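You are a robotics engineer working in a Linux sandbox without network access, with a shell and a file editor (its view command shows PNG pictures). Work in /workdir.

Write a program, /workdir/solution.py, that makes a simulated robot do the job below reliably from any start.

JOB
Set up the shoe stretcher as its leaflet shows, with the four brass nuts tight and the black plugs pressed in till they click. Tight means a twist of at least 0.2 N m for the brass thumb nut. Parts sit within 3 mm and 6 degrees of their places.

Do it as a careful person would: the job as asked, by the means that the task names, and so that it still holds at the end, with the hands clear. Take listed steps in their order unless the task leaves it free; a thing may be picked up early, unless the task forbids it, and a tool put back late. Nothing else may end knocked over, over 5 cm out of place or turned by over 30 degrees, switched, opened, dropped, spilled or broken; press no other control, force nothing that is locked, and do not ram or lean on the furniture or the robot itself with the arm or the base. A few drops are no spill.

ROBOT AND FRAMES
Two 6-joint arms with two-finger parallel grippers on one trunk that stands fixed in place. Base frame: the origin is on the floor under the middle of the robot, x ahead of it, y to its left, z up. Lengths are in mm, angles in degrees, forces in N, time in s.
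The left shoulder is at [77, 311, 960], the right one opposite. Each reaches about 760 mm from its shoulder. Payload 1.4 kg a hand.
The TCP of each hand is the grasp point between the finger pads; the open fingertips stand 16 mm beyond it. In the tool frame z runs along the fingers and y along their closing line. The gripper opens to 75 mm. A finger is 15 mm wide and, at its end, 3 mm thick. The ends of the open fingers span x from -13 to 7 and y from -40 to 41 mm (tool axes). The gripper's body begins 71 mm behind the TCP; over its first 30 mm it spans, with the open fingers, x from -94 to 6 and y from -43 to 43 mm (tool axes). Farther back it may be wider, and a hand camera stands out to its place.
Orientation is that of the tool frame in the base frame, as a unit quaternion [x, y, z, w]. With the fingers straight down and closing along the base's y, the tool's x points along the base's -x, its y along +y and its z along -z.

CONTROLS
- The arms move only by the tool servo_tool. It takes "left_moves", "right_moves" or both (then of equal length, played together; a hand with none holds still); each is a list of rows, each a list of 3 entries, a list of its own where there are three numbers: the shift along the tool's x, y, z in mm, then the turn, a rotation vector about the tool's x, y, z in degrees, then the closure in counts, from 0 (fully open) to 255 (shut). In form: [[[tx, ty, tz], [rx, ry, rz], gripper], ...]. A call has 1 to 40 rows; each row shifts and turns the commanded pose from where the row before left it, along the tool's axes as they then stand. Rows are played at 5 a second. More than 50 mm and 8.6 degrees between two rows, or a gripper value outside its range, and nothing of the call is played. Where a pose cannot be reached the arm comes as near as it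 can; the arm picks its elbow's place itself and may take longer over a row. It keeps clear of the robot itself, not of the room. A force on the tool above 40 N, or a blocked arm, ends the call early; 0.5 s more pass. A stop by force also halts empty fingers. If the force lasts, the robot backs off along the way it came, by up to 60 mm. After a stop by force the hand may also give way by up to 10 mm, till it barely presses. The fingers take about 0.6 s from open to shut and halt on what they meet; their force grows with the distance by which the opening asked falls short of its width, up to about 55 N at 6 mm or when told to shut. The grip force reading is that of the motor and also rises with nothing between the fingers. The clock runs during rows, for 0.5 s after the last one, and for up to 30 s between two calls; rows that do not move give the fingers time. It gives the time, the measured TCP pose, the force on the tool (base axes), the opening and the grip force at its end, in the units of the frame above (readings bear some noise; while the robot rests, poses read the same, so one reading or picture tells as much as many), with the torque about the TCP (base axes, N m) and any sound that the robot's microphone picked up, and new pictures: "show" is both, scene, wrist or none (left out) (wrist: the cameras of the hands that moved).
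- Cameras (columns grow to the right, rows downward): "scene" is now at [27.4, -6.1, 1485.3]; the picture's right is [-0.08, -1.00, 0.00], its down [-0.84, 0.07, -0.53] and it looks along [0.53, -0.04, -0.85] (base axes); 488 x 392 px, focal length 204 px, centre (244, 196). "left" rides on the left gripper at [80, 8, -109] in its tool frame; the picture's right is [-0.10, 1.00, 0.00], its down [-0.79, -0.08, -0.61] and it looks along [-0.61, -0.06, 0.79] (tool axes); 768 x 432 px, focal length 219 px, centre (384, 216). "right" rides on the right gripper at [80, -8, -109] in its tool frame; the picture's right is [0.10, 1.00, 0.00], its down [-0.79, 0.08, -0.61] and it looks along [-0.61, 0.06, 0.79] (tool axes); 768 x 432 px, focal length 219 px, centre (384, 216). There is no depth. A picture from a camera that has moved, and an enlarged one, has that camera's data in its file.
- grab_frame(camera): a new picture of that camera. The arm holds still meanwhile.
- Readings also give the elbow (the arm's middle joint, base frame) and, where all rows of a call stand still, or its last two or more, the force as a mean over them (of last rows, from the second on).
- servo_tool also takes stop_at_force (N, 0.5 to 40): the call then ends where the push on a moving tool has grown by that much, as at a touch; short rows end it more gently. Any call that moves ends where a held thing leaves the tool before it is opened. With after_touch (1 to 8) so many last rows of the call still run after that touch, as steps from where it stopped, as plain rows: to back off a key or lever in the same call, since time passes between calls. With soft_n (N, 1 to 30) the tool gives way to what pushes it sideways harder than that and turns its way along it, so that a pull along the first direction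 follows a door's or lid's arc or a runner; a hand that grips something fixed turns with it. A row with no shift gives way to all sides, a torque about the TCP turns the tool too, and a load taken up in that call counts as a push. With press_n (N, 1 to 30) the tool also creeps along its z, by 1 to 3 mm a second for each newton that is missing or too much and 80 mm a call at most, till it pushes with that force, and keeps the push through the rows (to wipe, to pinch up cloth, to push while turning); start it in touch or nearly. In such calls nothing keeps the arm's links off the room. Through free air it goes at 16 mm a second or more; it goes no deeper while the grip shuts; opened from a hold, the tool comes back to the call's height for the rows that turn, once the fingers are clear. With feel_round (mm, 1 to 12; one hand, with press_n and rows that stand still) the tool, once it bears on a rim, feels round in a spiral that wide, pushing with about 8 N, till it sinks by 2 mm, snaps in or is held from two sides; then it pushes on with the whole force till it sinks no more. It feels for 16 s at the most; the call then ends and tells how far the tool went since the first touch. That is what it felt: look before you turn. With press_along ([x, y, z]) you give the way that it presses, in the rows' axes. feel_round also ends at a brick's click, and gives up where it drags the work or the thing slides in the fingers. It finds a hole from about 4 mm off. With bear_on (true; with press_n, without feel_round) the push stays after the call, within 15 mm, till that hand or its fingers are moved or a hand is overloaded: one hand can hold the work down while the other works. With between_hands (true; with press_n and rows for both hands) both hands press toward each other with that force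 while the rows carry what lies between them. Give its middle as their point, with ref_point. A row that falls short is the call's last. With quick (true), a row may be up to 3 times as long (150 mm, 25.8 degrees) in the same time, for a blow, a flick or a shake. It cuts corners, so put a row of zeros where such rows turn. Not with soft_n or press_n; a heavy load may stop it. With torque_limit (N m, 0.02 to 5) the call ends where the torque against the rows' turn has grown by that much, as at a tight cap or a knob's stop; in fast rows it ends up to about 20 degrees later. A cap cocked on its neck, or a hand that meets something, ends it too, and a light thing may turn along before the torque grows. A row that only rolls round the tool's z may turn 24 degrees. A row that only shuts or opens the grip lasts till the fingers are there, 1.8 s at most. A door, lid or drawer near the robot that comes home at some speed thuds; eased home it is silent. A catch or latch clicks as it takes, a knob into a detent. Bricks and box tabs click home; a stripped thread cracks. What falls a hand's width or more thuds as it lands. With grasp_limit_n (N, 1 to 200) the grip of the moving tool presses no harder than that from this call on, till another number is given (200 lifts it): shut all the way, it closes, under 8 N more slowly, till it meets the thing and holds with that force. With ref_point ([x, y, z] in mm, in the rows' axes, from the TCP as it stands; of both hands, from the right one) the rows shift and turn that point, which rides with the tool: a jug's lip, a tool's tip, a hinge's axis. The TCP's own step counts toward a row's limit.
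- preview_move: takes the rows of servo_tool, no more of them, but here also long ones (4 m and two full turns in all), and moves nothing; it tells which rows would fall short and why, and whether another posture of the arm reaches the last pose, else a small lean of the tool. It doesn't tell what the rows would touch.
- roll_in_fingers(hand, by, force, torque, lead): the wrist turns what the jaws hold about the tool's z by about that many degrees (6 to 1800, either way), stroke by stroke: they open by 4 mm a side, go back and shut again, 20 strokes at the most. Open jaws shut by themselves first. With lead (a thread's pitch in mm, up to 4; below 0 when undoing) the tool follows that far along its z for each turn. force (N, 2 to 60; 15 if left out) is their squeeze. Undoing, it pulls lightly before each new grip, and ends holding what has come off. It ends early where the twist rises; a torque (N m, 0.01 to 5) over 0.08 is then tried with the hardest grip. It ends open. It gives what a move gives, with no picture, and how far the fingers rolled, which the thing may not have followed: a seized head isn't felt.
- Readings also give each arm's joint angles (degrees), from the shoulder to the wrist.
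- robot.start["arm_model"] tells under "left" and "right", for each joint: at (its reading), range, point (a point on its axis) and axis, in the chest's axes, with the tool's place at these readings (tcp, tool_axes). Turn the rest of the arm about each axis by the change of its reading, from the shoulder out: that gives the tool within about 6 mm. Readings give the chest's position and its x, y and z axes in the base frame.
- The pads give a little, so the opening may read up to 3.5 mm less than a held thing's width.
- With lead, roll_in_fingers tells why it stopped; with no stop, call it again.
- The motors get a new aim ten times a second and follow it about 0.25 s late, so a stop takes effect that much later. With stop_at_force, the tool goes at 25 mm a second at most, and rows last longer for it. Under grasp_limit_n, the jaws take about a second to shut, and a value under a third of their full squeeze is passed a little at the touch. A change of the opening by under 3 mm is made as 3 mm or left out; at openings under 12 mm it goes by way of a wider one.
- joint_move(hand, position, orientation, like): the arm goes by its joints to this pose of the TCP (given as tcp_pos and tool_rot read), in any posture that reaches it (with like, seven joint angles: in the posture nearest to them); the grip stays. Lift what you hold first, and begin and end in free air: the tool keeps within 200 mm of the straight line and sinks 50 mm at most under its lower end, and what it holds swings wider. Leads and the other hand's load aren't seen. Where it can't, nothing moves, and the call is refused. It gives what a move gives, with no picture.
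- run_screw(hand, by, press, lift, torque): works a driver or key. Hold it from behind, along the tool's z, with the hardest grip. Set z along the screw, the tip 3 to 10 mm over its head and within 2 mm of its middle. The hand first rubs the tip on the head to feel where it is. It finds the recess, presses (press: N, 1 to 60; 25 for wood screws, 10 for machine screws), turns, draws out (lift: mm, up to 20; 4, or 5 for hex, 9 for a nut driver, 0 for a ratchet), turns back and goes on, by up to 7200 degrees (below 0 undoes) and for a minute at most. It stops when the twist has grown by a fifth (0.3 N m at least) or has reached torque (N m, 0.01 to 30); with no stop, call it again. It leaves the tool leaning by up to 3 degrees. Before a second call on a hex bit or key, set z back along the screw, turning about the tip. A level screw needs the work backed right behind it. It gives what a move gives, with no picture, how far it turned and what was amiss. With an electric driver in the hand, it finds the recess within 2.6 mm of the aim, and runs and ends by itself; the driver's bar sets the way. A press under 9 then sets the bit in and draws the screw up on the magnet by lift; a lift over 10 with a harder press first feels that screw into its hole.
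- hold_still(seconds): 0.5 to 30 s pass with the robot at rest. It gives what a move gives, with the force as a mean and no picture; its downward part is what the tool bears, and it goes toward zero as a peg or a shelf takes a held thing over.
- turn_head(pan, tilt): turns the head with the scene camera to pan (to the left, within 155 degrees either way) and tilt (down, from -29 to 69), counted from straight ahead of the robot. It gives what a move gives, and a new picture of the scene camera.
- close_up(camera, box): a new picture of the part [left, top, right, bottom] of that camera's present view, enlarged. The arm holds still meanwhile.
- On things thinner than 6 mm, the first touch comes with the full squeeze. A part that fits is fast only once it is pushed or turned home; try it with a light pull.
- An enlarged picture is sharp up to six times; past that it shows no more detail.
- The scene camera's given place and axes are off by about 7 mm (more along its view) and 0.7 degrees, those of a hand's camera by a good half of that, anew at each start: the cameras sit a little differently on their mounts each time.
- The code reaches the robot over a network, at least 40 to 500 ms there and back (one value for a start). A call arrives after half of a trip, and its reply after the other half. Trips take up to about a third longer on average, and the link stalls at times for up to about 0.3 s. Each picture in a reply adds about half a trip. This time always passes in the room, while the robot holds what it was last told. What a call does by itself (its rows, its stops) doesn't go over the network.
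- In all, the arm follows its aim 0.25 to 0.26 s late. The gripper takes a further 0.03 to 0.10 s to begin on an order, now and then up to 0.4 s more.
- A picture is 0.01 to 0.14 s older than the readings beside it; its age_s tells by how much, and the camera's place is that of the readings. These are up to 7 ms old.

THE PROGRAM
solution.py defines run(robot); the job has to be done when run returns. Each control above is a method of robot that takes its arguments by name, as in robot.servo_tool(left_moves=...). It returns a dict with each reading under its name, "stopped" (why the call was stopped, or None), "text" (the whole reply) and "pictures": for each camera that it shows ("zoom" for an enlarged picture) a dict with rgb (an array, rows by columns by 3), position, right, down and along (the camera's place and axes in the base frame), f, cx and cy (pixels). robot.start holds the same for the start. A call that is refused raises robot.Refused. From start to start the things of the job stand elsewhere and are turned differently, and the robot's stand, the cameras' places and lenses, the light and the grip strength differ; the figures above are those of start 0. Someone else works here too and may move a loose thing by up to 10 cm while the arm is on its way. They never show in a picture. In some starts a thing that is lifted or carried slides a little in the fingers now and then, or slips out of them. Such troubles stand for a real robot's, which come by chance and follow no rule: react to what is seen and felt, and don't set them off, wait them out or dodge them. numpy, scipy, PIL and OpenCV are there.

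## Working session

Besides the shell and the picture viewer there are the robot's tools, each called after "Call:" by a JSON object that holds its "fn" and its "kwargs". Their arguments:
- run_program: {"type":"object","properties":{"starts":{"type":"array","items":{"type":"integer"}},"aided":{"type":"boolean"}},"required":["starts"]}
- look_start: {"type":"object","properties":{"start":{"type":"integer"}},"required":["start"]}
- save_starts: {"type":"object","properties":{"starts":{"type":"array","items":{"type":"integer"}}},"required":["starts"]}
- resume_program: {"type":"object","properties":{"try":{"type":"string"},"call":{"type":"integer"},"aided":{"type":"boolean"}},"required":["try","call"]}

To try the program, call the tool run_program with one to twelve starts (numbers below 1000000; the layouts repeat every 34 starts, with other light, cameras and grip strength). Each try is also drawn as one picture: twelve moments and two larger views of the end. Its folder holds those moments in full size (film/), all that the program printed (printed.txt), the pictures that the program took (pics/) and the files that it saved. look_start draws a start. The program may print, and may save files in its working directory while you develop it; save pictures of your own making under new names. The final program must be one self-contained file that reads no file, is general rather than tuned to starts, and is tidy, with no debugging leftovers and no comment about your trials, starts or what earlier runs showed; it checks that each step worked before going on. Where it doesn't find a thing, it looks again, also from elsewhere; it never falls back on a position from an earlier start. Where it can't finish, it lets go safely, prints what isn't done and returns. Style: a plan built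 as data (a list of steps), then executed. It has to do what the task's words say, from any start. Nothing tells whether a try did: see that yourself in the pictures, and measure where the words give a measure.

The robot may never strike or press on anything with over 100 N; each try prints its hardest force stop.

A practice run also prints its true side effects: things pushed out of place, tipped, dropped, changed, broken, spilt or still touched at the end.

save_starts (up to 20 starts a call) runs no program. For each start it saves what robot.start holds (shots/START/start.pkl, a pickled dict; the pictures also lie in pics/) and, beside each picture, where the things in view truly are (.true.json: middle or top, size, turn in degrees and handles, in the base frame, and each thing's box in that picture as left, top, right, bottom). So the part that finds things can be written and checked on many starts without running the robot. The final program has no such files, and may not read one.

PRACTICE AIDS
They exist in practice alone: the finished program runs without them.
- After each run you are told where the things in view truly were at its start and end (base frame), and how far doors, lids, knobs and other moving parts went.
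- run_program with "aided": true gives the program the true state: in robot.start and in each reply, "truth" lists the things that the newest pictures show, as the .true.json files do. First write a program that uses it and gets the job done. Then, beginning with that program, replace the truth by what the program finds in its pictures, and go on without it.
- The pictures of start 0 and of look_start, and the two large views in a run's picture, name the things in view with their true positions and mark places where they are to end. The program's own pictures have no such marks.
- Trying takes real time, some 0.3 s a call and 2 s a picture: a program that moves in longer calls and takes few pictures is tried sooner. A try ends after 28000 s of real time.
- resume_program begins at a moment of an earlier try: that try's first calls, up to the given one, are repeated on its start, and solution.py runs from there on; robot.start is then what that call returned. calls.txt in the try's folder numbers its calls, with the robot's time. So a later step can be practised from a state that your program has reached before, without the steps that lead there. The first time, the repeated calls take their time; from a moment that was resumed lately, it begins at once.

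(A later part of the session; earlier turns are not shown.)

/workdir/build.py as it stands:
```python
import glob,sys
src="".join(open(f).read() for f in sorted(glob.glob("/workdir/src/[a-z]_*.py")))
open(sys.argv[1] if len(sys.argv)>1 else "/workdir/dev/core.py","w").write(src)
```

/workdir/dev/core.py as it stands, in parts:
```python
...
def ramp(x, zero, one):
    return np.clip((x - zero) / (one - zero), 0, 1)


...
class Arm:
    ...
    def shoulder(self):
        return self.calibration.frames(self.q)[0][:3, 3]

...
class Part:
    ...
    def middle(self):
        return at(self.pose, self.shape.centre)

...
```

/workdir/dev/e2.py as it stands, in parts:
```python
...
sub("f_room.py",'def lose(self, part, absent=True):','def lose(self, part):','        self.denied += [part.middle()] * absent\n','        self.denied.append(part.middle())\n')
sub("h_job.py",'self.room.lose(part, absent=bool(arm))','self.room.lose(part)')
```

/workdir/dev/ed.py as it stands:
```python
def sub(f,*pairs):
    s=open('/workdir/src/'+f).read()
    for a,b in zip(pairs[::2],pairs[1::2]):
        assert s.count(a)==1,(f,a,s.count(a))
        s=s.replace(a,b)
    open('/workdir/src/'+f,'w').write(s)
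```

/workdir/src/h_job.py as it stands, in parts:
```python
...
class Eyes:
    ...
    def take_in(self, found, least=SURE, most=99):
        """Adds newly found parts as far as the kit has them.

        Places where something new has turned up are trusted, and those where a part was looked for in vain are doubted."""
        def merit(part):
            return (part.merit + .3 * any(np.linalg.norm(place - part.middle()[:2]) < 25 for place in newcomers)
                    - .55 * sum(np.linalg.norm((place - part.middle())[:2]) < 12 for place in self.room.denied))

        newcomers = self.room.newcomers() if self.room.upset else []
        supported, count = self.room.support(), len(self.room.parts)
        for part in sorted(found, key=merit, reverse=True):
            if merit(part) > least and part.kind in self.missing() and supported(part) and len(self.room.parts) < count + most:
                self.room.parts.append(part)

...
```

View /workdir/v/m.png

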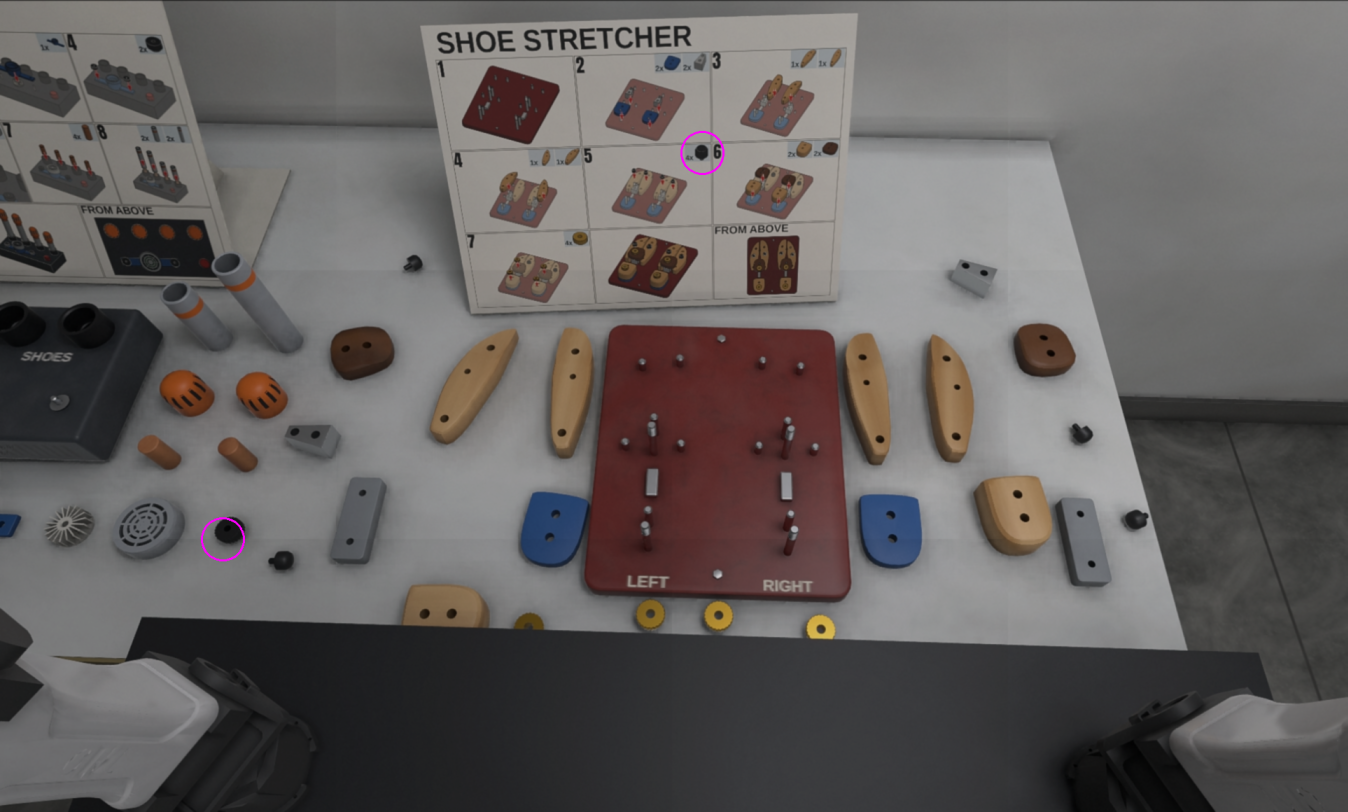

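```bash
cd /workdir; grep -n "STEP 17" runs/056_start27/notes.txt; awk '/STEP 17/{f=1} f' runs/056_start27/notes.txt | grep -v "rival\|sink" | cut -c1-190 | head -50; tail -5 runs/056_start27/printed.txt
```

```text
349:427 STEP 17 press the outer plug till it clicks (left stretcher) True clock 954 cpu 0
427 STEP 17 press the outer plug till it clicks (left stretcher) True clock 954 cpu 0
427 CHECKPOINT s17
427 route plug left 8.12 None True
430 loose plug 0.50 0.50 1.86 0.00 [-2.6 -0.6 -4.4]
432 loose plug 0.39 0.39 2.15 30.00 [   0.4    1.4 -160.8]
433 round [(1.05, 0, array([-3.2,  2.3,  0. ]))]
434 loose plug 0.37 0.37 2.06 30.00 [  0.   -1.7 245.8]
434 TROUBLE stand a plug in the outer toe half (right stretcher) the plug is not where it was
450 newcomers [-97.6 479.9] lost [-99.7 476.3]
477 route plug left 9.21 None False
480 loose plug 0.43 0.43 2.27 68.00 [ -5.5   1.1 -58.2]
482 loose plug 0.36 0.36 1.86 30.00 [ -5.1   1.5 113.3]
483 round [(1.07, 0, array([-2. ,  4.8,  0. ])), (0.81, 0, array([-25.1, -98.7,   0. ]))]
484 loose plug 0.36 0.36 2.08 0.00 [-0.2  1.7 13.2]
484 TROUBLE stand a plug in the outer toe half (right stretcher) the plug is not where it was
499 newcomers [ 17.6 555. ] [-97.8 480. ] [ 54. 536.] lost [-98.5 478.6]
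528 TROUBLE stand a plug in the outer toe half (right stretcher) no plug was found
543 newcomers lost
543 route plug left 10.90 None False
546 loose plug 0.44 0.44 2.26 0.00 [-0.2  3.6 21. ]
548 loose plug 0.44 0.44 2.37 30.00 [ -3.1  -2.6 -65.4]
549 round [(1.24, 0, array([-0.6,  1.7,  0. ]))]
550 loose plug 0.45 0.45 2.34 0.00 [  0.4  -0.9 153.7]
550 TROUBLE stand a plug in the outer toe half (right stretcher) the plug is not where it was
565 newcomers [-97.9 479.8] lost [-97.1 475.8]
591 route plug left 10.90 None False
595 loose plug 0.41 0.41 2.10 0.00 [  -0.3    2.6 -156.5]
597 loose plug 0.37 0.37 2.02 30.00 [ -6.    1.5 -91.1]
598 round [(1.05, 0, array([-3.8,  3.3,  0. ])), (0.86, 0, array([-16.1, -97. ,  17.1])), (0.7, 0, array([  6.3, -96.6,  17. ]))]
599 loose plug 0.37 0.37 2.06 30.00 [ -1.5   0.4 108.3]
599 TROUBLE stand a plug in the outer toe half (right stretcher) the plug is not where it was
614 newcomers [ 17.6 555.6] [-97.6 479.9] [ 54. 536.] lost [-100.3  477.2]
642 route plug left 8.86 None False
645 loose plug 0.00 0.00 0.00 0.00 [ 0. -0.  0.]
647 loose plug 0.08 0.08 0.34 0.00 [ 2.1 -3.8 -0.4]
648 round [(1.07, 0, array([ 18.1, 100.2,  -8.9])), (0.81, 0, array([-112. , -125.2,   -8.9])), (0.53, 0, array([ 51.7, -57. ,   8.1]))]
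649 loose plug 0.38 0.38 2.18 0.00 [ 0.3 -0.1 78.3]
649 TROUBLE stand a plug in the outer toe half (right stretcher) the plug is not where it was
664 newcomers [ 16.9 555.3] [-97.7 480. ] [ 54. 536.] lost [-99.6 477.5]
692 TROUBLE stand a plug in the outer toe half (right stretcher) no plug was found
707 newcomers lost
707 route plug left 11.12 None True
710 loose plug 0.51 0.51 2.13 0.00 [  -2.8    1.1 -155.8]
712 loose plug 0.38 0.38 2.14 30.00 [-1.9  2.7 18.3]
713 round [(1.14, 0, array([-7.2,  4.7,  0. ])), (0.8, 0, array([-13.2, -96.6,  17.1]))]
714 loose plug 0.35 0.35 1.84 30.00 [ -1.2  -0.8 117.1]
714 TROUBLE stand a plug in the outer toe half (right stretcher) the plug is not where it was
729 newcomers [-97.8 479.9] [293. 302.] lost [-103.7  478.6]
757 route plug left 12.27 None False
760 loose plug 0.44 0.44 2.30 68.00 [ -4.9  -0.  -38.6]
stand a plug in the outer toe half (right stretcher): the plug is not where it was
stand a plug in the outer toe half (right stretcher): the plug is not where it was
stand a plug in the outer toe half (right stretcher): the plug is not where it was
stand a plug in the outer toe half (right stretcher): the plug is not where it was
FAILED 18 stand a plug in the outer toe half (right stretcher)
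```

```bash
cd /workdir; cat src/c_vision.py; grep -h "loose plug" runs/05[3567]*/notes.txt | awk '{print $4}' | sort -n | uniq -c | awk '{printf "%s:%s ",$2,$1}'
```

```text
# ---------------------------------------------------------------- vision


class View:
    """A picture with its lens, white-balanced."""

    def __init__(self, picture, white=None):
        raw = np.asarray(picture["rgb"])
        self.f, self.centre = picture["f"], np.array([picture["cx"], picture["cy"]]) - .5
        self.size = np.array(raw.shape[1::-1])
        self.white = white_of(raw) if white is None else white
        self.rgb = cv2.GaussianBlur(raw.astype(np.float32), (0, 0), .7) / np.float32(self.white)
        u, _, v = np.linalg.svd(np.array([picture["right"], picture["down"], picture["along"]]).T)
        self.given = frame(u @ v, picture["position"])

    def pixels(self, points):
        return self.f * points[..., :2] / np.maximum(points[..., 2:], 1e-3) + self.centre

    def shows(self, points, margin=4):
        pixels = self.pixels(points)
        return (points[..., 2] > 10) & (pixels > margin).all(-1) & (pixels < self.size - 1 - margin).all(-1)

    def sample(self, pixels):
        pixels = pixels.astype(np.float32)
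        return cv2.remap(self.rgb, pixels[..., 0], pixels[..., 1], cv2.INTER_LINEAR, borderMode=cv2.BORDER_REPLICATE)


def white_of(rgb):
    colours = cv2.blur(rgb, (3, 3))[::3, ::3].reshape(-1, 3).astype(float)
    colours = colours[colours.max(1) < 250]
    colours = colours[colours.min(1) >= np.percentile(colours.min(1), 85)]
    return np.median(colours / colours.mean(1, keepdims=True), 0)


def tones(rgb):
    """Hue and saturation."""
    total = rgb.sum(-1) + 12
    a, b = (rgb[..., 0] - rgb[..., 1]) / total, (rgb[..., 1] - rgb[..., 2]) / total
    return np.degrees(np.arctan2(b, a)), np.hypot(a, b)


# Bands of hue with soft ends, and the saturations from which each begins to count and counts in full.
HUES = {"red": [(-45, -25, 12, 22, .04, .11)], "wood": [(24, 36, 62, 70, .04, .10)],
        "brown": [(4, 12, 34, 46, .03, .08)], "blue": [(-165, -150, -105, -90, .06, .16)],
        "brass": [(45, 60, 95, 110, .15, .25), (72, 82, 102, 115, .06, .11)]}


def likeness(stuff, rgb):
    hue, saturation = tones(rgb)
    if stuff in HUES:
        return np.max([np.minimum(ramp(hue, a, b), ramp(hue, d, c)) * ramp(saturation, pale, full)
                       for a, b, c, d, pale, full in HUES[stuff]], 0)
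    if stuff == "steel":
        return ramp(saturation, .17, .06)
    return -1.6 * np.log(rgb.max(-1) + 8)


def find_edges(view, stuff, pixels, normals, reach):
    """How far along its normal each point has an edge with stuff on the inner side, and how clearly."""
    w = 3
    steps = np.arange(-reach - w, reach + w + 1.)
    rgb = view.sample(pixels[:, None] + steps[:, None] * normals[:, None])
    change = np.linalg.norm(rgb[:, w + 1:1 - w] - rgb[:, w - 1:-w - 1], axis=-1)
    contrast = change / (rgb[:, w:-w].mean(-1) + 30)
    if stuff == "grey":
        clear = ramp(contrast, 0, .3)
    elif stuff == "brass":
        clear = 1.2 * np.sqrt(contrast)
    else:
        sums = np.cumsum(np.pad(likeness(stuff, rgb), ((0, 0), (1, 0))), 1)
        k = np.arange(w, len(steps) - w)
        clear = np.minimum((sums[:, k] - sums[:, k - w] - sums[:, k + w + 1] + sums[:, k + 1]) / w, 1)
    steps, rows = steps[w:-w], np.arange(len(pixels))
    k = (clear * (1 - .4 * (steps / reach) ** 2)).argmax(1)
    strength = ramp(clear[rows, k], .2, .6)
    k = np.clip((change * (np.abs(steps - steps[k][:, None]) <= 1)).argmax(1), 1, len(steps) - 2)
    a, b, c = change[rows, k - 1], change[rows, k], change[rows, k + 1]
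    return steps[k] + np.clip(.5 * (a - c) / np.minimum(a - 2 * b + c, -1e-3), -.6, .6), strength


def visible_edges(view, shape, pose, cover):
    """The shape's outline and hole rims that the view should show, by stuff; cover: (shape, pose) in the way."""
    eye = inv(pose)[:3, 3]
    groups = [(solid.stuff, solid.outline(eye)) for solid in shape.solids]
    groups += [("hole", rim) for rim in shape.rims(eye)]
    stuffs = np.concatenate([np.full(len(group[0]), stuff, "U5") for stuff, group in groups])
    owner = np.concatenate([np.full(len(group[0]), i) for i, (_, group) in enumerate(groups)])
    points, along, out, length = (np.concatenate(column) for column in zip(*(group for _, group in groups)))
    keep = view.shows(at(pose, points))
    keep &= (stuffs != "steel") | (out[:, 2] > -.5)
    for i, solid in enumerate(shape.solids if len(shape.solids) > 1 else ()):
        test = keep & (owner != i) & (stuffs != "hole")
        keep[test] = ~solid.hides(eye, points[test], .4)
        if solid.stuff == "black":
            keep[test & keep] = ~solid.hides(eye, eye + 2 * (points[test & keep] - eye), .4)
    for other, other_pose in cover:
        into = inv(other_pose) @ pose
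        for solid in other.solids:
            keep[keep] = ~solid.hides(at(into, eye), at(into, points[keep]), 1.)
    return stuffs[keep], points[keep], along[keep], out[keep], length[keep]


class Fit:
    """A pose of a shape in a camera: what the picture tells of it, and how much of the outline bears it out."""

    def __init__(self, pose, told=np.zeros((6, 6)), share=0., length=0., holes=0.):
        self.pose, self.told, self.share, self.length, self.holes = pose, told, share, length, holes


def track(view, shape, guess, doubt, cover=(), widths=(6, 3, 1.5, 1)):
    """Fits the shape's pose in the camera to the picture's edges, searching within widths (mm) in turn."""
    pose, prior, fit = guess, np.linalg.inv(doubt), Fit(guess)
    for width in widths:
        stuffs, points, along, out, length = visible_edges(view, shape, pose, cover)
        if len(points) < 6:
            return Fit(pose)
        seen = at(pose, points)
        normals = np.cross(seen, along @ pose[:3, :3].T)
        normals = unit(normals[:, :2] * np.sign((normals * (out @ pose[:3, :3].T)).sum(1))[:, None])
        pixels, scale = view.pixels(seen), view.f / seen[:, 2]
        strength = np.zeros(len(points))
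        for stuff in np.unique(stuffs):
            k = stuffs == stuff
            reach = min(width, 4 if stuff == "hole" else 8 if stuff == "steel" else width) * np.median(scale[k])
            cue = "brass" if shape is SHAPES["nut"] else stuff
            offset, strength[k] = find_edges(view, cue, pixels[k], normals[k], int(np.clip(reach, 2, 60)))
            pixels[k] += offset[:, None] * normals[k]
        strength *= (stuffs != "steel") | (width <= 8)
        length = length * np.linalg.norm(np.cross(unit(seen), along @ pose[:3, :3].T), axis=1)
        noise = np.hypot(.35, scale * max(.2, width / 5))
        weight = strength * length / np.where(stuffs == "red", 12, np.where(np.isin(stuffs, ("hole", "steel")), 3, 6))
        for _ in range(4):
            seen = at(pose, points)
            miss = ((pixels - view.pixels(seen)) * normals).sum(1)
            pull = np.c_[normals, -(normals * seen[:, :2]).sum(1) / seen[:, 2]] * view.f / seen[:, 2:] @ pose[:3, :3]
            slope = np.c_[pull, np.radians(np.cross(points, pull))]
            trust = weight / noise ** 2 / (1 + (miss / noise / 2) ** 2) ** 2
            told = slope.T @ (trust[:, None] * slope)
            pose = pose @ twist(np.linalg.solve(told + prior, slope.T @ (trust * miss) - prior @ untwist(inv(guess) @ pose)))
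        agree = length * (strength > .3) * (np.abs(miss) < .6 + np.where(stuffs == "brass", .9, .5) * scale)
        rims = np.isin(stuffs, ("hole", "steel"))
        share = agree.sum() / length.sum()
        fit = Fit(pose, told, share, agree.sum(), agree[rims].sum() / length[rims].sum() if rims.any() else share)
    return fit
0.00:10 0.06:1 0.08:3 0.09:1 0.31:1 0.35:1 0.36:2 0.37:4 0.38:3 0.39:1 0.41:1 0.42:1 0.43:1 0.44:3 0.45:1 0.50:1 0.51:1 0.63:1 0.71:1 0.75:1 0.78:1 0.84:2 0.85:1 0.86:4 0.87:2 0.88:1 0.89:2 0.91:2 0.92:7 0.93:3 0.94:4 0.95:3 0.96:9 0.97:8 0.98:8 0.99:7 1.00:216 
```

```bash
cd /workdir/dev; cat > e3.py <<'EOF'
from ed import sub
sub("h_job.py",'''        Places where something new has turned up are trusted, and those where a part was looked for in vain are doubted."""
        def merit(part):
            return (part.merit + .3 * any(np.linalg.norm(place - part.middle()[:2]) < 25 for place in newcomers)
''','''        Places where something new has turned up are trusted; those beyond reach, or looked at in vain, are doubted."""
        def merit(part):
            far = ramp(min(np.linalg.norm((arm.shoulder() - part.middle())[:2]) for arm in self.arms), 750, 800)
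            return (part.merit + .3 * any(np.linalg.norm(place - part.middle()[:2]) < 25 for place in newcomers) - .5 * far
''')
EOF
python3 e3.py; cd ..; python3 build.py; cat solution.py
```

```text
import sys; sys.path.insert(0,"/workdir/dev")
from lab import *
def run(robot):
    go(robot)
```

Call:
{"fn": "run_program", "kwargs": {"starts": [1,25,27,31,33,3,47,59]}}

```text
start 1: the program ran to its end; ended at 1077 s after 559 calls; force stops 0; side effects: none; picture: runs/060_start1/film.png
truly, at the start (base frame, mm): left outer toe half middle [597.0, 266.0, 753.0], turned -98.0 degrees; left inner toe half middle [592.0, 188.0, 753.0], turned -83.0 degrees; spreader wedge middle [473.0, 276.0, 753.0], turned 43.0 degrees; instep block middle [355.0, 452.0, 750.0], turned -5.0 degrees; heel riser middle [335.0, -16.0, 746.0], turned 180.0 degrees; heel block middle [357.0, 216.0, 757.0], turned -16.0 degrees; right outer toe half middle [515.0, -236.0, 753.0], turned -83.0 degrees; right inner toe half middle [601.0, -128.0, 753.0], turned -100.0 degrees; spreader wedge middle [761.0, -217.0, 753.0], turned 83.0 degrees; instep block middle [733.0, -294.0, 750.0], turned 24.0 degrees; heel riser middle [454.0, -134.0, 746.0], turned -161.0 degrees; heel block middle [572.0, -361.0, 757.0], turned -3.0 degrees; pressure plug middle [342.0, 149.0, 749.0], turned 177.0 degrees; pressure plug middle [687.0, 360.0, 749.0], turned 82.0 degrees; brass thumb nut middle [387.0, 304.0, 747.0], turned -24.0 degrees; brass thumb nut middle [469.0, 169.0, 747.0], turned 61.0 degrees
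truly, at the end (base frame, mm): left outer toe half middle [578.0, 121.0, 771.0], turned -90.0 degrees; left inner toe half middle [580.0, 72.0, 771.0], turned -90.0 degrees; spreader wedge middle [526.0, 96.0, 771.0], turned -91.0 degrees; instep block middle [355.0, 452.0, 750.0], turned -5.0 degrees; heel riser middle [427.0, -36.0, 764.0], turned -90.0 degrees; heel block middle [357.0, 216.0, 757.0], turned -16.0 degrees; right outer toe half middle [578.0, -60.0, 771.0], turned -90.0 degrees; right inner toe half middle [580.0, -12.0, 771.0], turned -90.0 degrees; spreader wedge middle [525.0, -36.0, 771.0], turned -90.0 degrees; instep block middle [733.0, -294.0, 750.0], turned 24.0 degrees; heel riser middle [426.0, 96.0, 764.0], turned -90.0 degrees; heel block middle [572.0, -361.0, 757.0], turned -3.0 degrees; pressure plug middle [588.0, 70.0, 786.0], turned 14.0 degrees; pressure plug middle [581.0, 125.0, 786.0], turned 138.0 degrees; brass thumb nut middle [387.0, 304.0, 747.0], turned -24.0 degrees; brass thumb nut middle [469.0, 169.0, 747.0], turned 61.0 degrees
fit the spreader wedge (right stretcher): the wedge was missed
stand a plug in the outer toe half (right stretcher): no way to grip the plug was found
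stand a plug in the outer toe half (right stretcher): no way to grip the plug was found
stand a plug in the outer toe half (right stretcher): no way to grip the plug was found
stand a plug in the outer toe half (right stretcher): no way to grip the plug was found
stand a plug in the outer toe half (right stretcher): no way to grip the plug was found
stand a plug in the outer toe half (right stretcher): no way to grip the plug was found
stand a plug in the outer toe half (right stretcher): no way to grip the plug was found
stand a plug in the outer toe half (right stretcher): no way to grip the plug was found
stand a plug in the outer toe half (right stretcher): no way to grip the plug was found
stand a plug in the outer toe half (right stretcher): no way to grip the plug was found
stand a plug in the outer toe half (right stretcher): no way to grip the plug was found
stand a plug in the outer toe half (right stretcher): no way to grip the plug was found
FAILED 18 stand a plug in the outer toe half (right stretcher)

start 25: the program ran to its end; ended at 2487 s after 988 calls; force stops 0; side effects: none; picture: runs/060_start25/film.png
truly, at the start (base frame, mm): left outer toe half middle [610.0, 372.0, 753.0], turned -82.0 degrees; left inner toe half middle [593.0, 273.0, 753.0], turned -83.0 degrees; spreader wedge middle [793.0, 360.0, 753.0], turned -92.0 degrees; instep block middle [551.0, 459.0, 750.0], turned -87.0 degrees; heel riser middle [440.0, 240.0, 746.0], turned -86.0 degrees; heel block middle [439.0, 360.0, 757.0], turned -74.0 degrees; right outer toe half middle [583.0, -164.0, 753.0], turned -85.0 degrees; right inner toe half middle [596.0, -78.0, 753.0], turned -102.0 degrees; spreader wedge middle [374.0, -189.0, 753.0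], turned -140.0 degrees; instep block middle [692.0, -280.0, 750.0], turned -55.0 degrees; heel riser middle [455.0, -123.0, 746.0], turned -89.0 degrees; heel block middle [452.0, -197.0, 757.0], turned -89.0 degrees; pressure plug middle [354.0, 142.0, 749.0], turned -80.0 degrees; pressure plug middle [718.0, 323.0, 749.0], turned -54.0 degrees; brass thumb nut middle [346.0, 519.0, 747.0], turned 39.0 degrees; brass thumb nut middle [365.0, 351.0, 747.0], turned 86.0 degrees
truly, at the end (base frame, mm): left outer toe half middle [577.0, 171.0, 771.0], turned -90.0 degrees; left inner toe half middle [580.0, 122.0, 771.0], turned -90.0 degrees; spreader wedge middle [525.0, 13.0, 771.0], turned -90.0 degrees; instep block middle [531.0, 146.0, 794.0], turned -91.0 degrees; heel riser middle [427.0, 14.0, 764.0], turned -91.0 degrees; heel block middle [426.0, 146.0, 787.0], turned -90.0 degrees; right outer toe half middle [577.0, -12.0, 771.0], turned -90.0 degrees; right inner toe half middle [580.0, 37.0, 771.0], turned -90.0 degrees; spreader wedge middle [525.0, 146.0, 771.0], turned -91.0 degrees; instep block middle [529.0, 14.0, 794.0], turned -89.0 degrees; heel riser middle [426.0, 146.0, 764.0], turned -90.0 degrees; heel block middle [427.0, 14.0, 787.0], turned -91.0 degrees; pressure plug middle [580.0, -16.0, 786.0], turned 176.0 degrees; brass thumb nut middle [416.0, 14.0, 811.0], turned -65.0 degrees; brass thumb nut middle [416.0, 146.0, 811.0], turned 75.0 degrees; pressure plug middle [588.0, 40.0, 786.0], turned -94.0 degrees
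DONE

start 27: the program ran to its end; ended at 2681 s after 943 calls; force stops 0; side effects: none; picture: runs/060_start27/film.png
truly, at the start (base frame, mm): left outer toe half middle [538.0, 310.0, 753.0], turned -89.0 degrees; left inner toe half middle [520.0, 185.0, 753.0], turned -108.0 degrees; spreader wedge middle [492.0, 395.0, 753.0], turned -70.0 degrees; instep block middle [710.0, 408.0, 750.0], turned 113.0 degrees; heel riser middle [313.0, 190.0, 746.0], turned -57.0 degrees; heel block middle [366.0, 313.0, 757.0], turned -93.0 degrees; right outer toe half middle [492.0, -258.0, 753.0], turned -65.0 degrees; right inner toe half middle [514.0, -127.0, 753.0], turned -90.0 degrees; spreader wedge middle [238.0, -220.0, 753.0], turned -50.0 degrees; instep block middle [680.0, -210.0, 750.0], turned -92.0 degrees; heel riser middle [372.0, -133.0, 746.0], turned -98.0 degrees; heel block middle [361.0, -238.0, 757.0], turned -95.0 degrees; pressure plug middle [435.0, 423.0, 749.0], turned -141.0 degrees; pressure plug middle [257.0, 399.0, 749.0], turned 147.0 degrees; brass thumb nut middle [276.0, 304.0, 747.0], turned -5.0 degrees; brass thumb nut middle [217.0, 274.0, 747.0], turned 128.0 degrees
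truly, at the end (base frame, mm): left outer toe half middle [478.0, 121.0, 771.0], turned -90.0 degrees; left inner toe half middle [481.0, 72.0, 771.0], turned -90.0 degrees; spreader wedge middle [426.0, 96.0, 771.0], turned -90.0 degrees; instep block middle [430.0, -36.0, 794.0], turned -90.0 degrees; heel riser middle [326.0, 95.0, 764.0], turned -90.0 degrees; heel block middle [326.0, 96.0, 787.0], turned -90.0 degrees; right outer toe half middle [477.0, -60.0, 771.0], turned -90.0 degrees; right inner toe half middle [481.0, -12.0, 771.0], turned -90.0 degrees; spreader wedge middle [425.0, -37.0, 771.0], turned -90.0 degrees; instep block middle [430.0, 95.0, 794.0], turned -90.0 degrees; heel riser middle [326.0, -36.0, 764.0], turned -90.0 degrees; heel block middle [326.0, -36.0, 787.0], turned -90.0 degrees; brass thumb nut middle [416.0, 96.0, 811.0], turned -55.0 degrees; brass thumb nut middle [316.0, -36.0, 811.0], turned -101.0 degrees; pressure plug middle [488.0, -9.0, 786.0], turned -95.0 degrees; pressure plug middle [480.0, -64.0, 786.0], turned -143.0 degrees
DONE

start 31: the program ran to its end; ended at 2546 s after 933 calls; force stops 0; side effects: none; picture: runs/060_start31/film.png
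truly, at the start (base frame, mm): left outer toe half middle [435.0, 195.0, 753.0], turned -92.0 degrees; left inner toe half middle [434.0, 113.0, 753.0], turned -85.0 degrees; spreader wedge middle [465.0, 285.0, 753.0], turned 66.0 degrees; instep block middle [666.0, 319.0, 750.0], turned -88.0 degrees; heel riser middle [242.0, -60.0, 746.0], turned 172.0 degrees; heel block middle [301.0, 118.0, 757.0], turned -164.0 degrees; right outer toe half middle [517.0, -343.0, 753.0], turned -92.0 degrees; right inner toe half middle [573.0, -244.0, 753.0], turned -97.0 degrees; spreader wedge middle [430.0, -420.0, 753.0], turned -85.0 degrees; instep block middle [669.0, -367.0, 750.0], turned 30.0 degrees; heel riser middle [322.0, -259.0, 746.0], turned 0.0 degrees; heel block middle [328.0, -353.0, 757.0], turned -94.0 degrees; pressure plug middle [347.0, 336.0, 749.0], turned -115.0 degrees; pressure plug middle [414.0, 318.0, 749.0], turned 95.0 degrees; brass thumb nut middle [251.0, 26.0, 747.0], turned -128.0 degrees; brass thumb nut middle [227.0, 101.0, 747.0], turned 164.0 degrees
truly, at the end (base frame, mm): left outer toe half middle [478.0, 21.0, 771.0], turned -90.0 degrees; left inner toe half middle [481.0, -28.0, 771.0], turned -90.0 degrees; spreader wedge middle [426.0, -4.0, 771.0], turned -89.0 degrees; instep block middle [430.0, -3.0, 794.0], turned -91.0 degrees; heel riser middle [326.0, -135.0, 764.0], turned -90.0 degrees; heel block middle [327.0, -4.0, 787.0], turned -91.0 degrees; right outer toe half middle [478.0, -161.0, 771.0], turned -90.0 degrees; right inner toe half middle [480.0, -113.0, 771.0], turned -90.0 degrees; spreader wedge middle [425.0, -136.0, 771.0], turned -90.0 degrees; instep block middle [430.0, -135.0,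 794.0], turned -90.0 degrees; heel riser middle [325.0, -4.0, 764.0], turned -90.0 degrees; heel block middle [326.0, -135.0, 787.0], turned -90.0 degrees; pressure plug middle [481.0, -165.0, 786.0], turned -80.0 degrees; pressure plug middle [481.0, 25.0, 786.0], turned 128.0 degrees; brass thumb nut middle [316.0, -136.0, 811.0], turned -154.0 degrees; brass thumb nut middle [416.0, -136.0, 811.0], turned -87.0 degrees
DONE

start 33: the program ran to its end; ended at 3189 s after 1297 calls; force stops 0; side effects: none; picture: runs/060_start33/film.png
truly, at the start (base frame, mm): left outer toe half middle [494.0, 144.0, 753.0], turned -90.0 degrees; left inner toe half middle [493.0, 62.0, 753.0], turned -75.0 degrees; spreader wedge middle [416.0, 250.0, 753.0], turned 0.0 degrees; instep block middle [511.0, 237.0, 750.0], turned -24.0 degrees; heel riser middle [353.0, 71.0, 746.0], turned -5.0 degrees; heel block middle [302.0, 165.0, 757.0], turned -82.0 degrees; right outer toe half middle [417.0, -395.0, 753.0], turned -82.0 degrees; right inner toe half middle [461.0, -287.0, 753.0], turned -74.0 degrees; spreader wedge middle [265.0, -333.0, 753.0], turned 179.0 degrees; instep block middle [574.0, -484.0, 750.0], turned -100.0 degrees; heel riser middle [243.0, -186.0, 746.0], turned -4.0 degrees; heel block middle [638.0, -377.0, 757.0], turned 121.0 degrees; pressure plug middle [370.0, 152.0, 749.0], turned -108.0 degrees; pressure plug middle [286.0, 77.0, 749.0], turned 0.0 degrees; brass thumb nut middle [255.0, 276.0, 747.0], turned -172.0 degrees; brass thumb nut middle [589.0, 210.0, 747.0], turned -176.0 degrees
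truly, at the end (base frame, mm): left outer toe half middle [478.0, -29.0, 771.0], turned -90.0 degrees; left inner toe half middle [481.0, -77.0, 771.0], turned -90.0 degrees; instep block middle [430.0, -54.0, 794.0], turned -92.0 degrees; heel block middle [326.0, -54.0, 787.0], turned -90.0 degrees; right outer toe half middle [478.0, -210.0, 771.0], turned -90.0 degrees; right inner toe half middle [480.0, -162.0, 771.0], turned -90.0 degrees; spreader wedge middle [425.0, -186.0, 771.0], turned -91.0 degrees; instep block middle [430.0, -186.0, 794.0], turned -90.0 degrees; heel riser middle [327.0, -185.0, 764.0], turned -90.0 degrees; heel block middle [326.0, -186.0, 787.0], turned -90.0 degrees; brass thumb nut middle [316.0, -54.0, 811.0], turned -71.0 degrees; brass thumb nut middle [310.0, -172.0, 815.0], turned 143.0 degrees; pressure plug middle [488.0, -160.0, 786.0], turned -118.0 degrees; pressure plug middle [480.0, -214.0, 786.0], turned -113.0 degrees; brass thumb nut middle [416.0, -54.0, 811.0], turned -55.0 degrees; brass thumb nut middle [416.0, -186.0, 811.0], turned -120.0 degrees
stand a plug in the outer toe half (left stretcher): no hand settled on the plug
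slip a nut over the heel post (right stretcher): the nut is not on its seat
slip a nut over the heel post (right stretcher): no nut was found
slip a nut over the heel post (right stretcher): the nut is not seen where it was
slip a nut over the heel post (right stretcher): no nut was found
slip a nut over the heel post (right stretcher): the nut is not seen where it was
slip a nut over the heel post (right stretcher): no nut was found
slip a nut over the heel post (right stretcher): the nut is not seen where it was
slip a nut over the heel post (right stretcher): the nut is not seen where it was
slip a nut over the heel post (right stretcher): no nut was found
slip a nut over the heel post (right stretcher): the nut is not seen where it was
slip a nut over the heel post (right stretcher): no nut was found
slip a nut over the heel post (right stretcher): the nut is not seen where it was
FAILED 31 slip a nut over the heel post (right stretcher)

start 3: the program ran to its end; ended at 2557 s after 936 calls; force stops 0; side effects: none; picture: runs/060_start3/film.png
truly, at the start (base frame, mm): left outer toe half middle [462.0, 230.0, 753.0], turned -97.0 degrees; left inner toe half middle [440.0, 148.0, 753.0], turned -88.0 degrees; spreader wedge middle [201.0, 284.0, 753.0], turned -59.0 degrees; instep block middle [393.0, 369.0, 750.0], turned -4.0 degrees; heel riser middle [201.0, 176.0, 746.0], turned -146.0 degrees; heel block middle [310.0, 243.0, 757.0], turned 59.0 degrees; right outer toe half middle [443.0, -274.0, 753.0], turned -92.0 degrees; right inner toe half middle [448.0, -208.0, 753.0], turned -90.0 degrees; spreader wedge middle [194.0, -368.0, 753.0], turned -72.0 degrees; instep block middle [403.0, -389.0, 750.0], turned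 -74.0 degrees; heel riser middle [267.0, -192.0, 746.0], turned 31.0 degrees; heel block middle [245.0, -292.0, 757.0], turned -92.0 degrees; pressure plug middle [279.0, 400.0, 749.0], turned 119.0 degrees; pressure plug middle [591.0, 429.0, 749.0], turned 96.0 degrees; brass thumb nut middle [199.0, -69.0, 747.0], turned 143.0 degrees; brass thumb nut middle [499.0, 298.0, 747.0], turned -44.0 degrees
truly, at the end (base frame, mm): left outer toe half middle [428.0, 70.0, 771.0], turned -90.0 degrees; left inner toe half middle [430.0, 22.0, 771.0], turned -90.0 degrees; spreader wedge middle [375.0, 46.0, 771.0], turned -89.0 degrees; instep block middle [380.0, 46.0, 794.0], turned -91.0 degrees; heel riser middle [276.0, -86.0, 764.0], turned -90.0 degrees; heel block middle [275.0, -86.0, 787.0], turned -92.0 degrees; right outer toe half middle [427.0, -111.0, 771.0], turned -90.0 degrees; right inner toe half middle [430.0, -63.0, 771.0], turned -90.0 degrees; spreader wedge middle [375.0, -86.0, 771.0], turned -91.0 degrees; instep block middle [380.0, -86.0, 794.0], turned -90.0 degrees; heel riser middle [277.0, 46.0, 764.0], turned -90.0 degrees; heel block middle [276.0, 46.0, 787.0], turned -90.0 degrees; pressure plug middle [431.0, 75.0, 786.0], turned 98.0 degrees; pressure plug middle [429.0, -115.0, 786.0], turned -161.0 degrees; brass thumb nut middle [366.0, -86.0, 811.0], turned -140.0 degrees; brass thumb nut middle [366.0, 46.0, 811.0], turned 38.0 degrees
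DONE

start 47: the program ran to its end; ended at 3558 s after 1338 calls; force stops 2, the hardest at 40 N; side effects: none; picture: runs/060_start47/film.png
truly, at the start (base frame, mm): left outer toe half middle [594.0, 294.0, 753.0], turned -90.0 degrees; left inner toe half middle [588.0, 216.0, 753.0], turned -85.0 degrees; spreader wedge middle [583.0, 369.0, 753.0], turned -158.0 degrees; heel riser middle [446.0, 212.0, 746.0], turned -93.0 degrees; heel block middle [448.0, 300.0, 757.0], turned -86.0 degrees; right outer toe half middle [583.0, -252.0, 753.0], turned -104.0 degrees; right inner toe half middle [600.0, -121.0, 753.0], turned -85.0 degrees; spreader wedge middle [474.0, -165.0, 753.0], turned 30.0 degrees; instep block middle [644.0, -355.0, 750.0], turned -14.0 degrees; heel riser middle [341.0, -104.0, 746.0], turned 90.0 degrees; heel block middle [349.0, -199.0, 757.0], turned -112.0 degrees; pressure plug middle [361.0, 269.0, 749.0], turned 94.0 degrees; pressure plug middle [349.0, 140.0, 749.0], turned -82.0 degrees; brass thumb nut middle [575.0, 451.0, 747.0], turned -31.0 degrees; brass thumb nut middle [345.0, 423.0, 747.0], turned -82.0 degrees; pressure plug middle [334.0, -283.0, 749.0], turned -2.0 degrees
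truly, at the end (base frame, mm): left outer toe half middle [578.0, 121.0, 771.0], turned -90.0 degrees; left inner toe half middle [581.0, 72.0, 771.0], turned -90.0 degrees; spreader wedge middle [526.0, -36.0, 771.0], turned -90.0 degrees; instep block middle [530.0, 96.0, 794.0], turned -91.0 degrees; heel riser middle [425.0, 97.0, 764.0], turned -90.0 degrees; heel block middle [426.0, 96.0, 787.0], turned -90.0 degrees; right outer toe half middle [577.0, -60.0, 771.0], turned -90.0 degrees; right inner toe half middle [580.0, -13.0, 771.0], turned -90.0 degrees; spreader wedge middle [525.0, 97.0, 771.0], turned -90.0 degrees; instep block middle [530.0, -36.0, 794.0], turned -90.0 degrees; heel riser middle [426.0, -36.0, 764.0], turned -90.0 degrees; heel block middle [426.0, -36.0, 787.0], turned -91.0 degrees; brass thumb nut middle [416.0, -36.0, 811.0], turned -115.0 degrees; brass thumb nut middle [416.0, 96.0, 811.0], turned 34.0 degrees; pressure plug middle [580.0, -64.0, 786.0], turned -34.0 degrees; brass thumb nut middle [516.0, 96.0, 811.0], turned -174.0 degrees
press the inner plug till it clicks (left stretcher): the plug did not click
press the inner plug till it clicks (left stretcher): the plug did not click
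press the inner plug till it clicks (left stretcher): stopped in row 4 (left hand): the force on the tool passed its limit at 40 N (the readings are from after the stop); the commanded pose is now the measured one
press the inner plug till it clicks (left stretcher): the plug did not click
press the inner plug till it clicks (right stretcher): the plug did not click
press the inner plug till it clicks (right stretcher): stopped in row 4 (right hand): the force on the tool passed its limit at 40 N (the readings are from after the stop); the commanded pose is now the measured one
press the inner plug till it clicks (right stretcher): the plug did not click
slip a nut over the instep post (left stretcher): the nut is not seen where it was
DONE

start 59: the program ran to its end; ended at 2597 s after 1076 calls; force stops 0; side effects: none; picture: runs/060_start59/film.png
truly, at the start (base frame, mm): left outer toe half middle [610.0, 373.0, 753.0], turned -82.0 degrees; left inner toe half middle [593.0, 273.0, 753.0], turned -83.0 degrees; spreader wedge middle [792.0, 360.0, 753.0], turned -92.0 degrees; instep block middle [551.0, 459.0, 750.0], turned -87.0 degrees; heel riser middle [440.0, 240.0, 746.0], turned -86.0 degrees; heel block middle [439.0, 360.0, 757.0], turned -74.0 degrees; right outer toe half middle [583.0, -163.0, 753.0], turned -85.0 degrees; right inner toe half middle [596.0, -78.0, 753.0], turned -102.0 degrees; spreader wedge middle [374.0, -189.0, 753.0], turned -140.0 degrees; instep block middle [692.0, -280.0, 750.0], turned -54.0 degrees; heel riser middle [455.0, -122.0, 746.0], turned -89.0 degrees; heel block middle [452.0, -197.0, 757.0], turned -89.0 degrees; pressure plug middle [354.0, 142.0, 749.0], turned -80.0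 degrees; pressure plug middle [718.0, 323.0, 749.0], turned -54.0 degrees; brass thumb nut middle [346.0, 519.0, 747.0], turned 39.0 degrees; brass thumb nut middle [364.0, 352.0, 747.0], turned 86.0 degrees
truly, at the end (base frame, mm): left outer toe half middle [577.0, 171.0, 771.0], turned -90.0 degrees; left inner toe half middle [581.0, 122.0, 771.0], turned -90.0 degrees; spreader wedge middle [526.0, 14.0, 771.0], turned -90.0 degrees; instep block middle [531.0, 146.0, 794.0], turned -93.0 degrees; heel riser middle [427.0, 14.0, 764.0], turned -90.0 degrees; heel block middle [426.0, 146.0, 787.0], turned -91.0 degrees; right outer toe half middle [578.0, -11.0, 771.0], turned -90.0 degrees; right inner toe half middle [581.0, 38.0, 771.0], turned -90.0 degrees; spreader wedge middle [525.0, 147.0, 771.0], turned -90.0 degrees; instep block middle [529.0, 15.0, 794.0], turned -90.0 degrees; heel riser middle [425.0, 146.0, 764.0], turned -90.0 degrees; heel block middle [427.0, 14.0, 787.0], turned -91.0 degrees; pressure plug middle [581.0, -15.0, 786.0], turned -142.0 degrees; brass thumb nut middle [416.0, 14.0, 811.0], turned -4.0 degrees; brass thumb nut middle [416.0, 146.0, 811.0], turned 70.0 degrees; pressure plug middle [589.0, 40.0, 786.0], turned -137.0 degrees
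stand a plug in the inner toe half (right stretcher): the plug did not catch
press the outer plug till it clicks (right stretcher): the plug did not click
press the outer plug till it clicks (right stretcher): the plug did not click
DONE
```

```bash
cd /workdir; awk '/STEP 30/{f=1} f' runs/060_start33/notes.txt | grep -v "rival\|sink" | cut -c1-200 | head -75
```

```text
819 STEP 30 tighten the heel nut (left stretcher) True clock 2071 cpu 2
819 CHECKPOINT s30
819 route nut left 1.94 None True
823 loose nut 1.00 1.00 7.24 0.00 [-2.8 -1.6  0. ]
823 route nut left 1.74 None True
827 touched 26.60
828 gripped 25.70 27.00
830 held nut 0.57 0.57 [-2.1  0.3 -0.9 -0.6  1.5  0.5]
830 held nut 0.64 0.64 [-0.7  0.5 -3.6 -1.6 -1.8  0.4]
830 fit cost 0.92
832 plate 0.85 0.38 147.65 [-0.8  0.5  0.1  0.  -0.1 -0.1]
833 held nut 0.64 0.64 [ 0.1 -0.  -0.1 -0.   0.   0.1]
833 held nut 0.87 0.87 [ 8.1 -0.3 -7.2  1.  -4.6 -1. ]
835 peck [-2.6  1.6 -7.3] [0. 0.] [0. 0. 0.] [-0.2  0.8 -0.2] [ 0.7 -0.3  2.7]
838 fitted nut 0.37 0.34 41.11 [-0.  -0.2  2.  -0.1 -0.  -0. ]
838 fitted nut 0.16 0.07 18.29 [ 0.   0.1  9.3 -0.2  0.1 -0. ]
838 fitted nut 0.25 0.25 15.83 [-0.   0.  17.6 -0.1  0.  -0. ]
838 fitted nut 0.42 0.42 12.78 [ 0.  -0.  29.8  0.1  0.2 -0. ]
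838 fitted nut 0.00 0.00 0.00 [ 0. -0. 35.  0.  0.  0.]
838 fitted nut 0.00 0.00 0.00 [ 0. -0. 47.  0.  0.  0.]
841 fitted nut 0.26 0.56 29.11 [-0.1  0.7 -0.8 -0.7 -0.1  0. ]
841 fitted nut 0.21 0.44 23.42 [ 0.5  0.6  8.3 -0.5  0.5 -0. ]
841 fitted nut 0.22 0.44 24.59 [ 0.7  0.1 16.6 -0.1  0.7 -0. ]
841 fitted nut 0.18 0.44 19.90 [ 0.7  0.1 26.7 -0.1  0.7 -0. ]
841 fitted nut 0.15 0.31 16.56 [ 0.6  0.  35.1 -0.   0.6 -0. ]
841 fitted nut 0.16 0.31 17.73 [ 0.4 -0.1 47.2  0.1  0.4 -0. ]
841 TROUBLE slip a nut over the heel post (right stretcher) the nut is not on its seat
856 newcomers [296. 336.] lost [-108.  -66.]
883 TROUBLE slip a nut over the heel post (right stretcher) no nut was found
898 newcomers [305.9 332.1] lost
925 route nut right 6.14 None False
929 loose nut 0.50 0.50 1.02 0.00 [-0.  -1.2 -0. ]
932 loose nut 0.32 0.12 2.05 0.00 [-1.1  1.8 -0.4]
933 round []
933 TROUBLE slip a nut over the heel post (right stretcher) the nut is not seen where it was
948 newcomers lost [-133.7  -40.5]
974 TROUBLE slip a nut over the heel post (right stretcher) no nut was found
989 newcomers lost
1012 route nut left -4.93 None False
1016 loose nut 0.32 0.30 2.23 89.67 [ 1.6 -6.5  8.6]
1018 loose nut 0.30 0.30 1.39 89.67 [ 0.1 -1.8  2.4]
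1019 round []
1019 TROUBLE slip a nut over the heel post (right stretcher) the nut is not seen where it was
1035 newcomers lost [-130.5  -39.2]
1060 TROUBLE slip a nut over the heel post (right stretcher) no nut was found
1075 newcomers lost
1095 route nut right -4.42 None False
1098 loose nut 0.34 0.40 2.33 89.67 [ 1.4 -7.3  9.6]
1100 loose nut 0.27 0.27 1.30 89.67 [ 0.9 -0.1 -6.1]
1101 round []
1101 TROUBLE slip a nut over the heel post (right stretcher) the nut is not seen where it was
1116 newcomers lost [-130.5  -39.6]
1122 route nut left -6.35 None False
1126 loose nut 0.10 0.00 0.71 89.67 [2.7 3.2 0.5]
1128 loose nut 0.06 0.06 0.37 89.67 [-2.6 -2.   2.2]
1129 round []
1129 TROUBLE slip a nut over the heel post (right stretcher) the nut is not seen where it was
1144 newcomers lost [-109.     0.1]
1167 TROUBLE slip a nut over the heel post (right stretcher) no nut was found
1182 newcomers lost
1204 route nut left inf None False
1204 in the way []
1206 loose nut 0.34 0.34 1.25 89.67 [-1.7  1.5 -6.4]
1207 round []
1207 TROUBLE slip a nut over the heel post (right stretcher) the nut is not seen where it was
1222 newcomers [294. 330.] lost [-133.2  -90.3]
1249 TROUBLE slip a nut over the heel post (right stretcher) no nut was found
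1264 newcomers [297. 328.] lost
1289 route nut right -3.83 None False
1293 loose nut 0.06 0.06 0.34 89.67 [ 1.2 -0.1  1.5]
1295 loose nut 0.11 0.11 0.72 89.67 [-2.1 -4.7  3.2]
1296 round []
1296 TROUBLE slip a nut over the heel post (right stretcher) the nut is not seen where it was
1296 STEP 31 slip a nut over the heel post (right stretcher) False clock 3185 cpu 89
```

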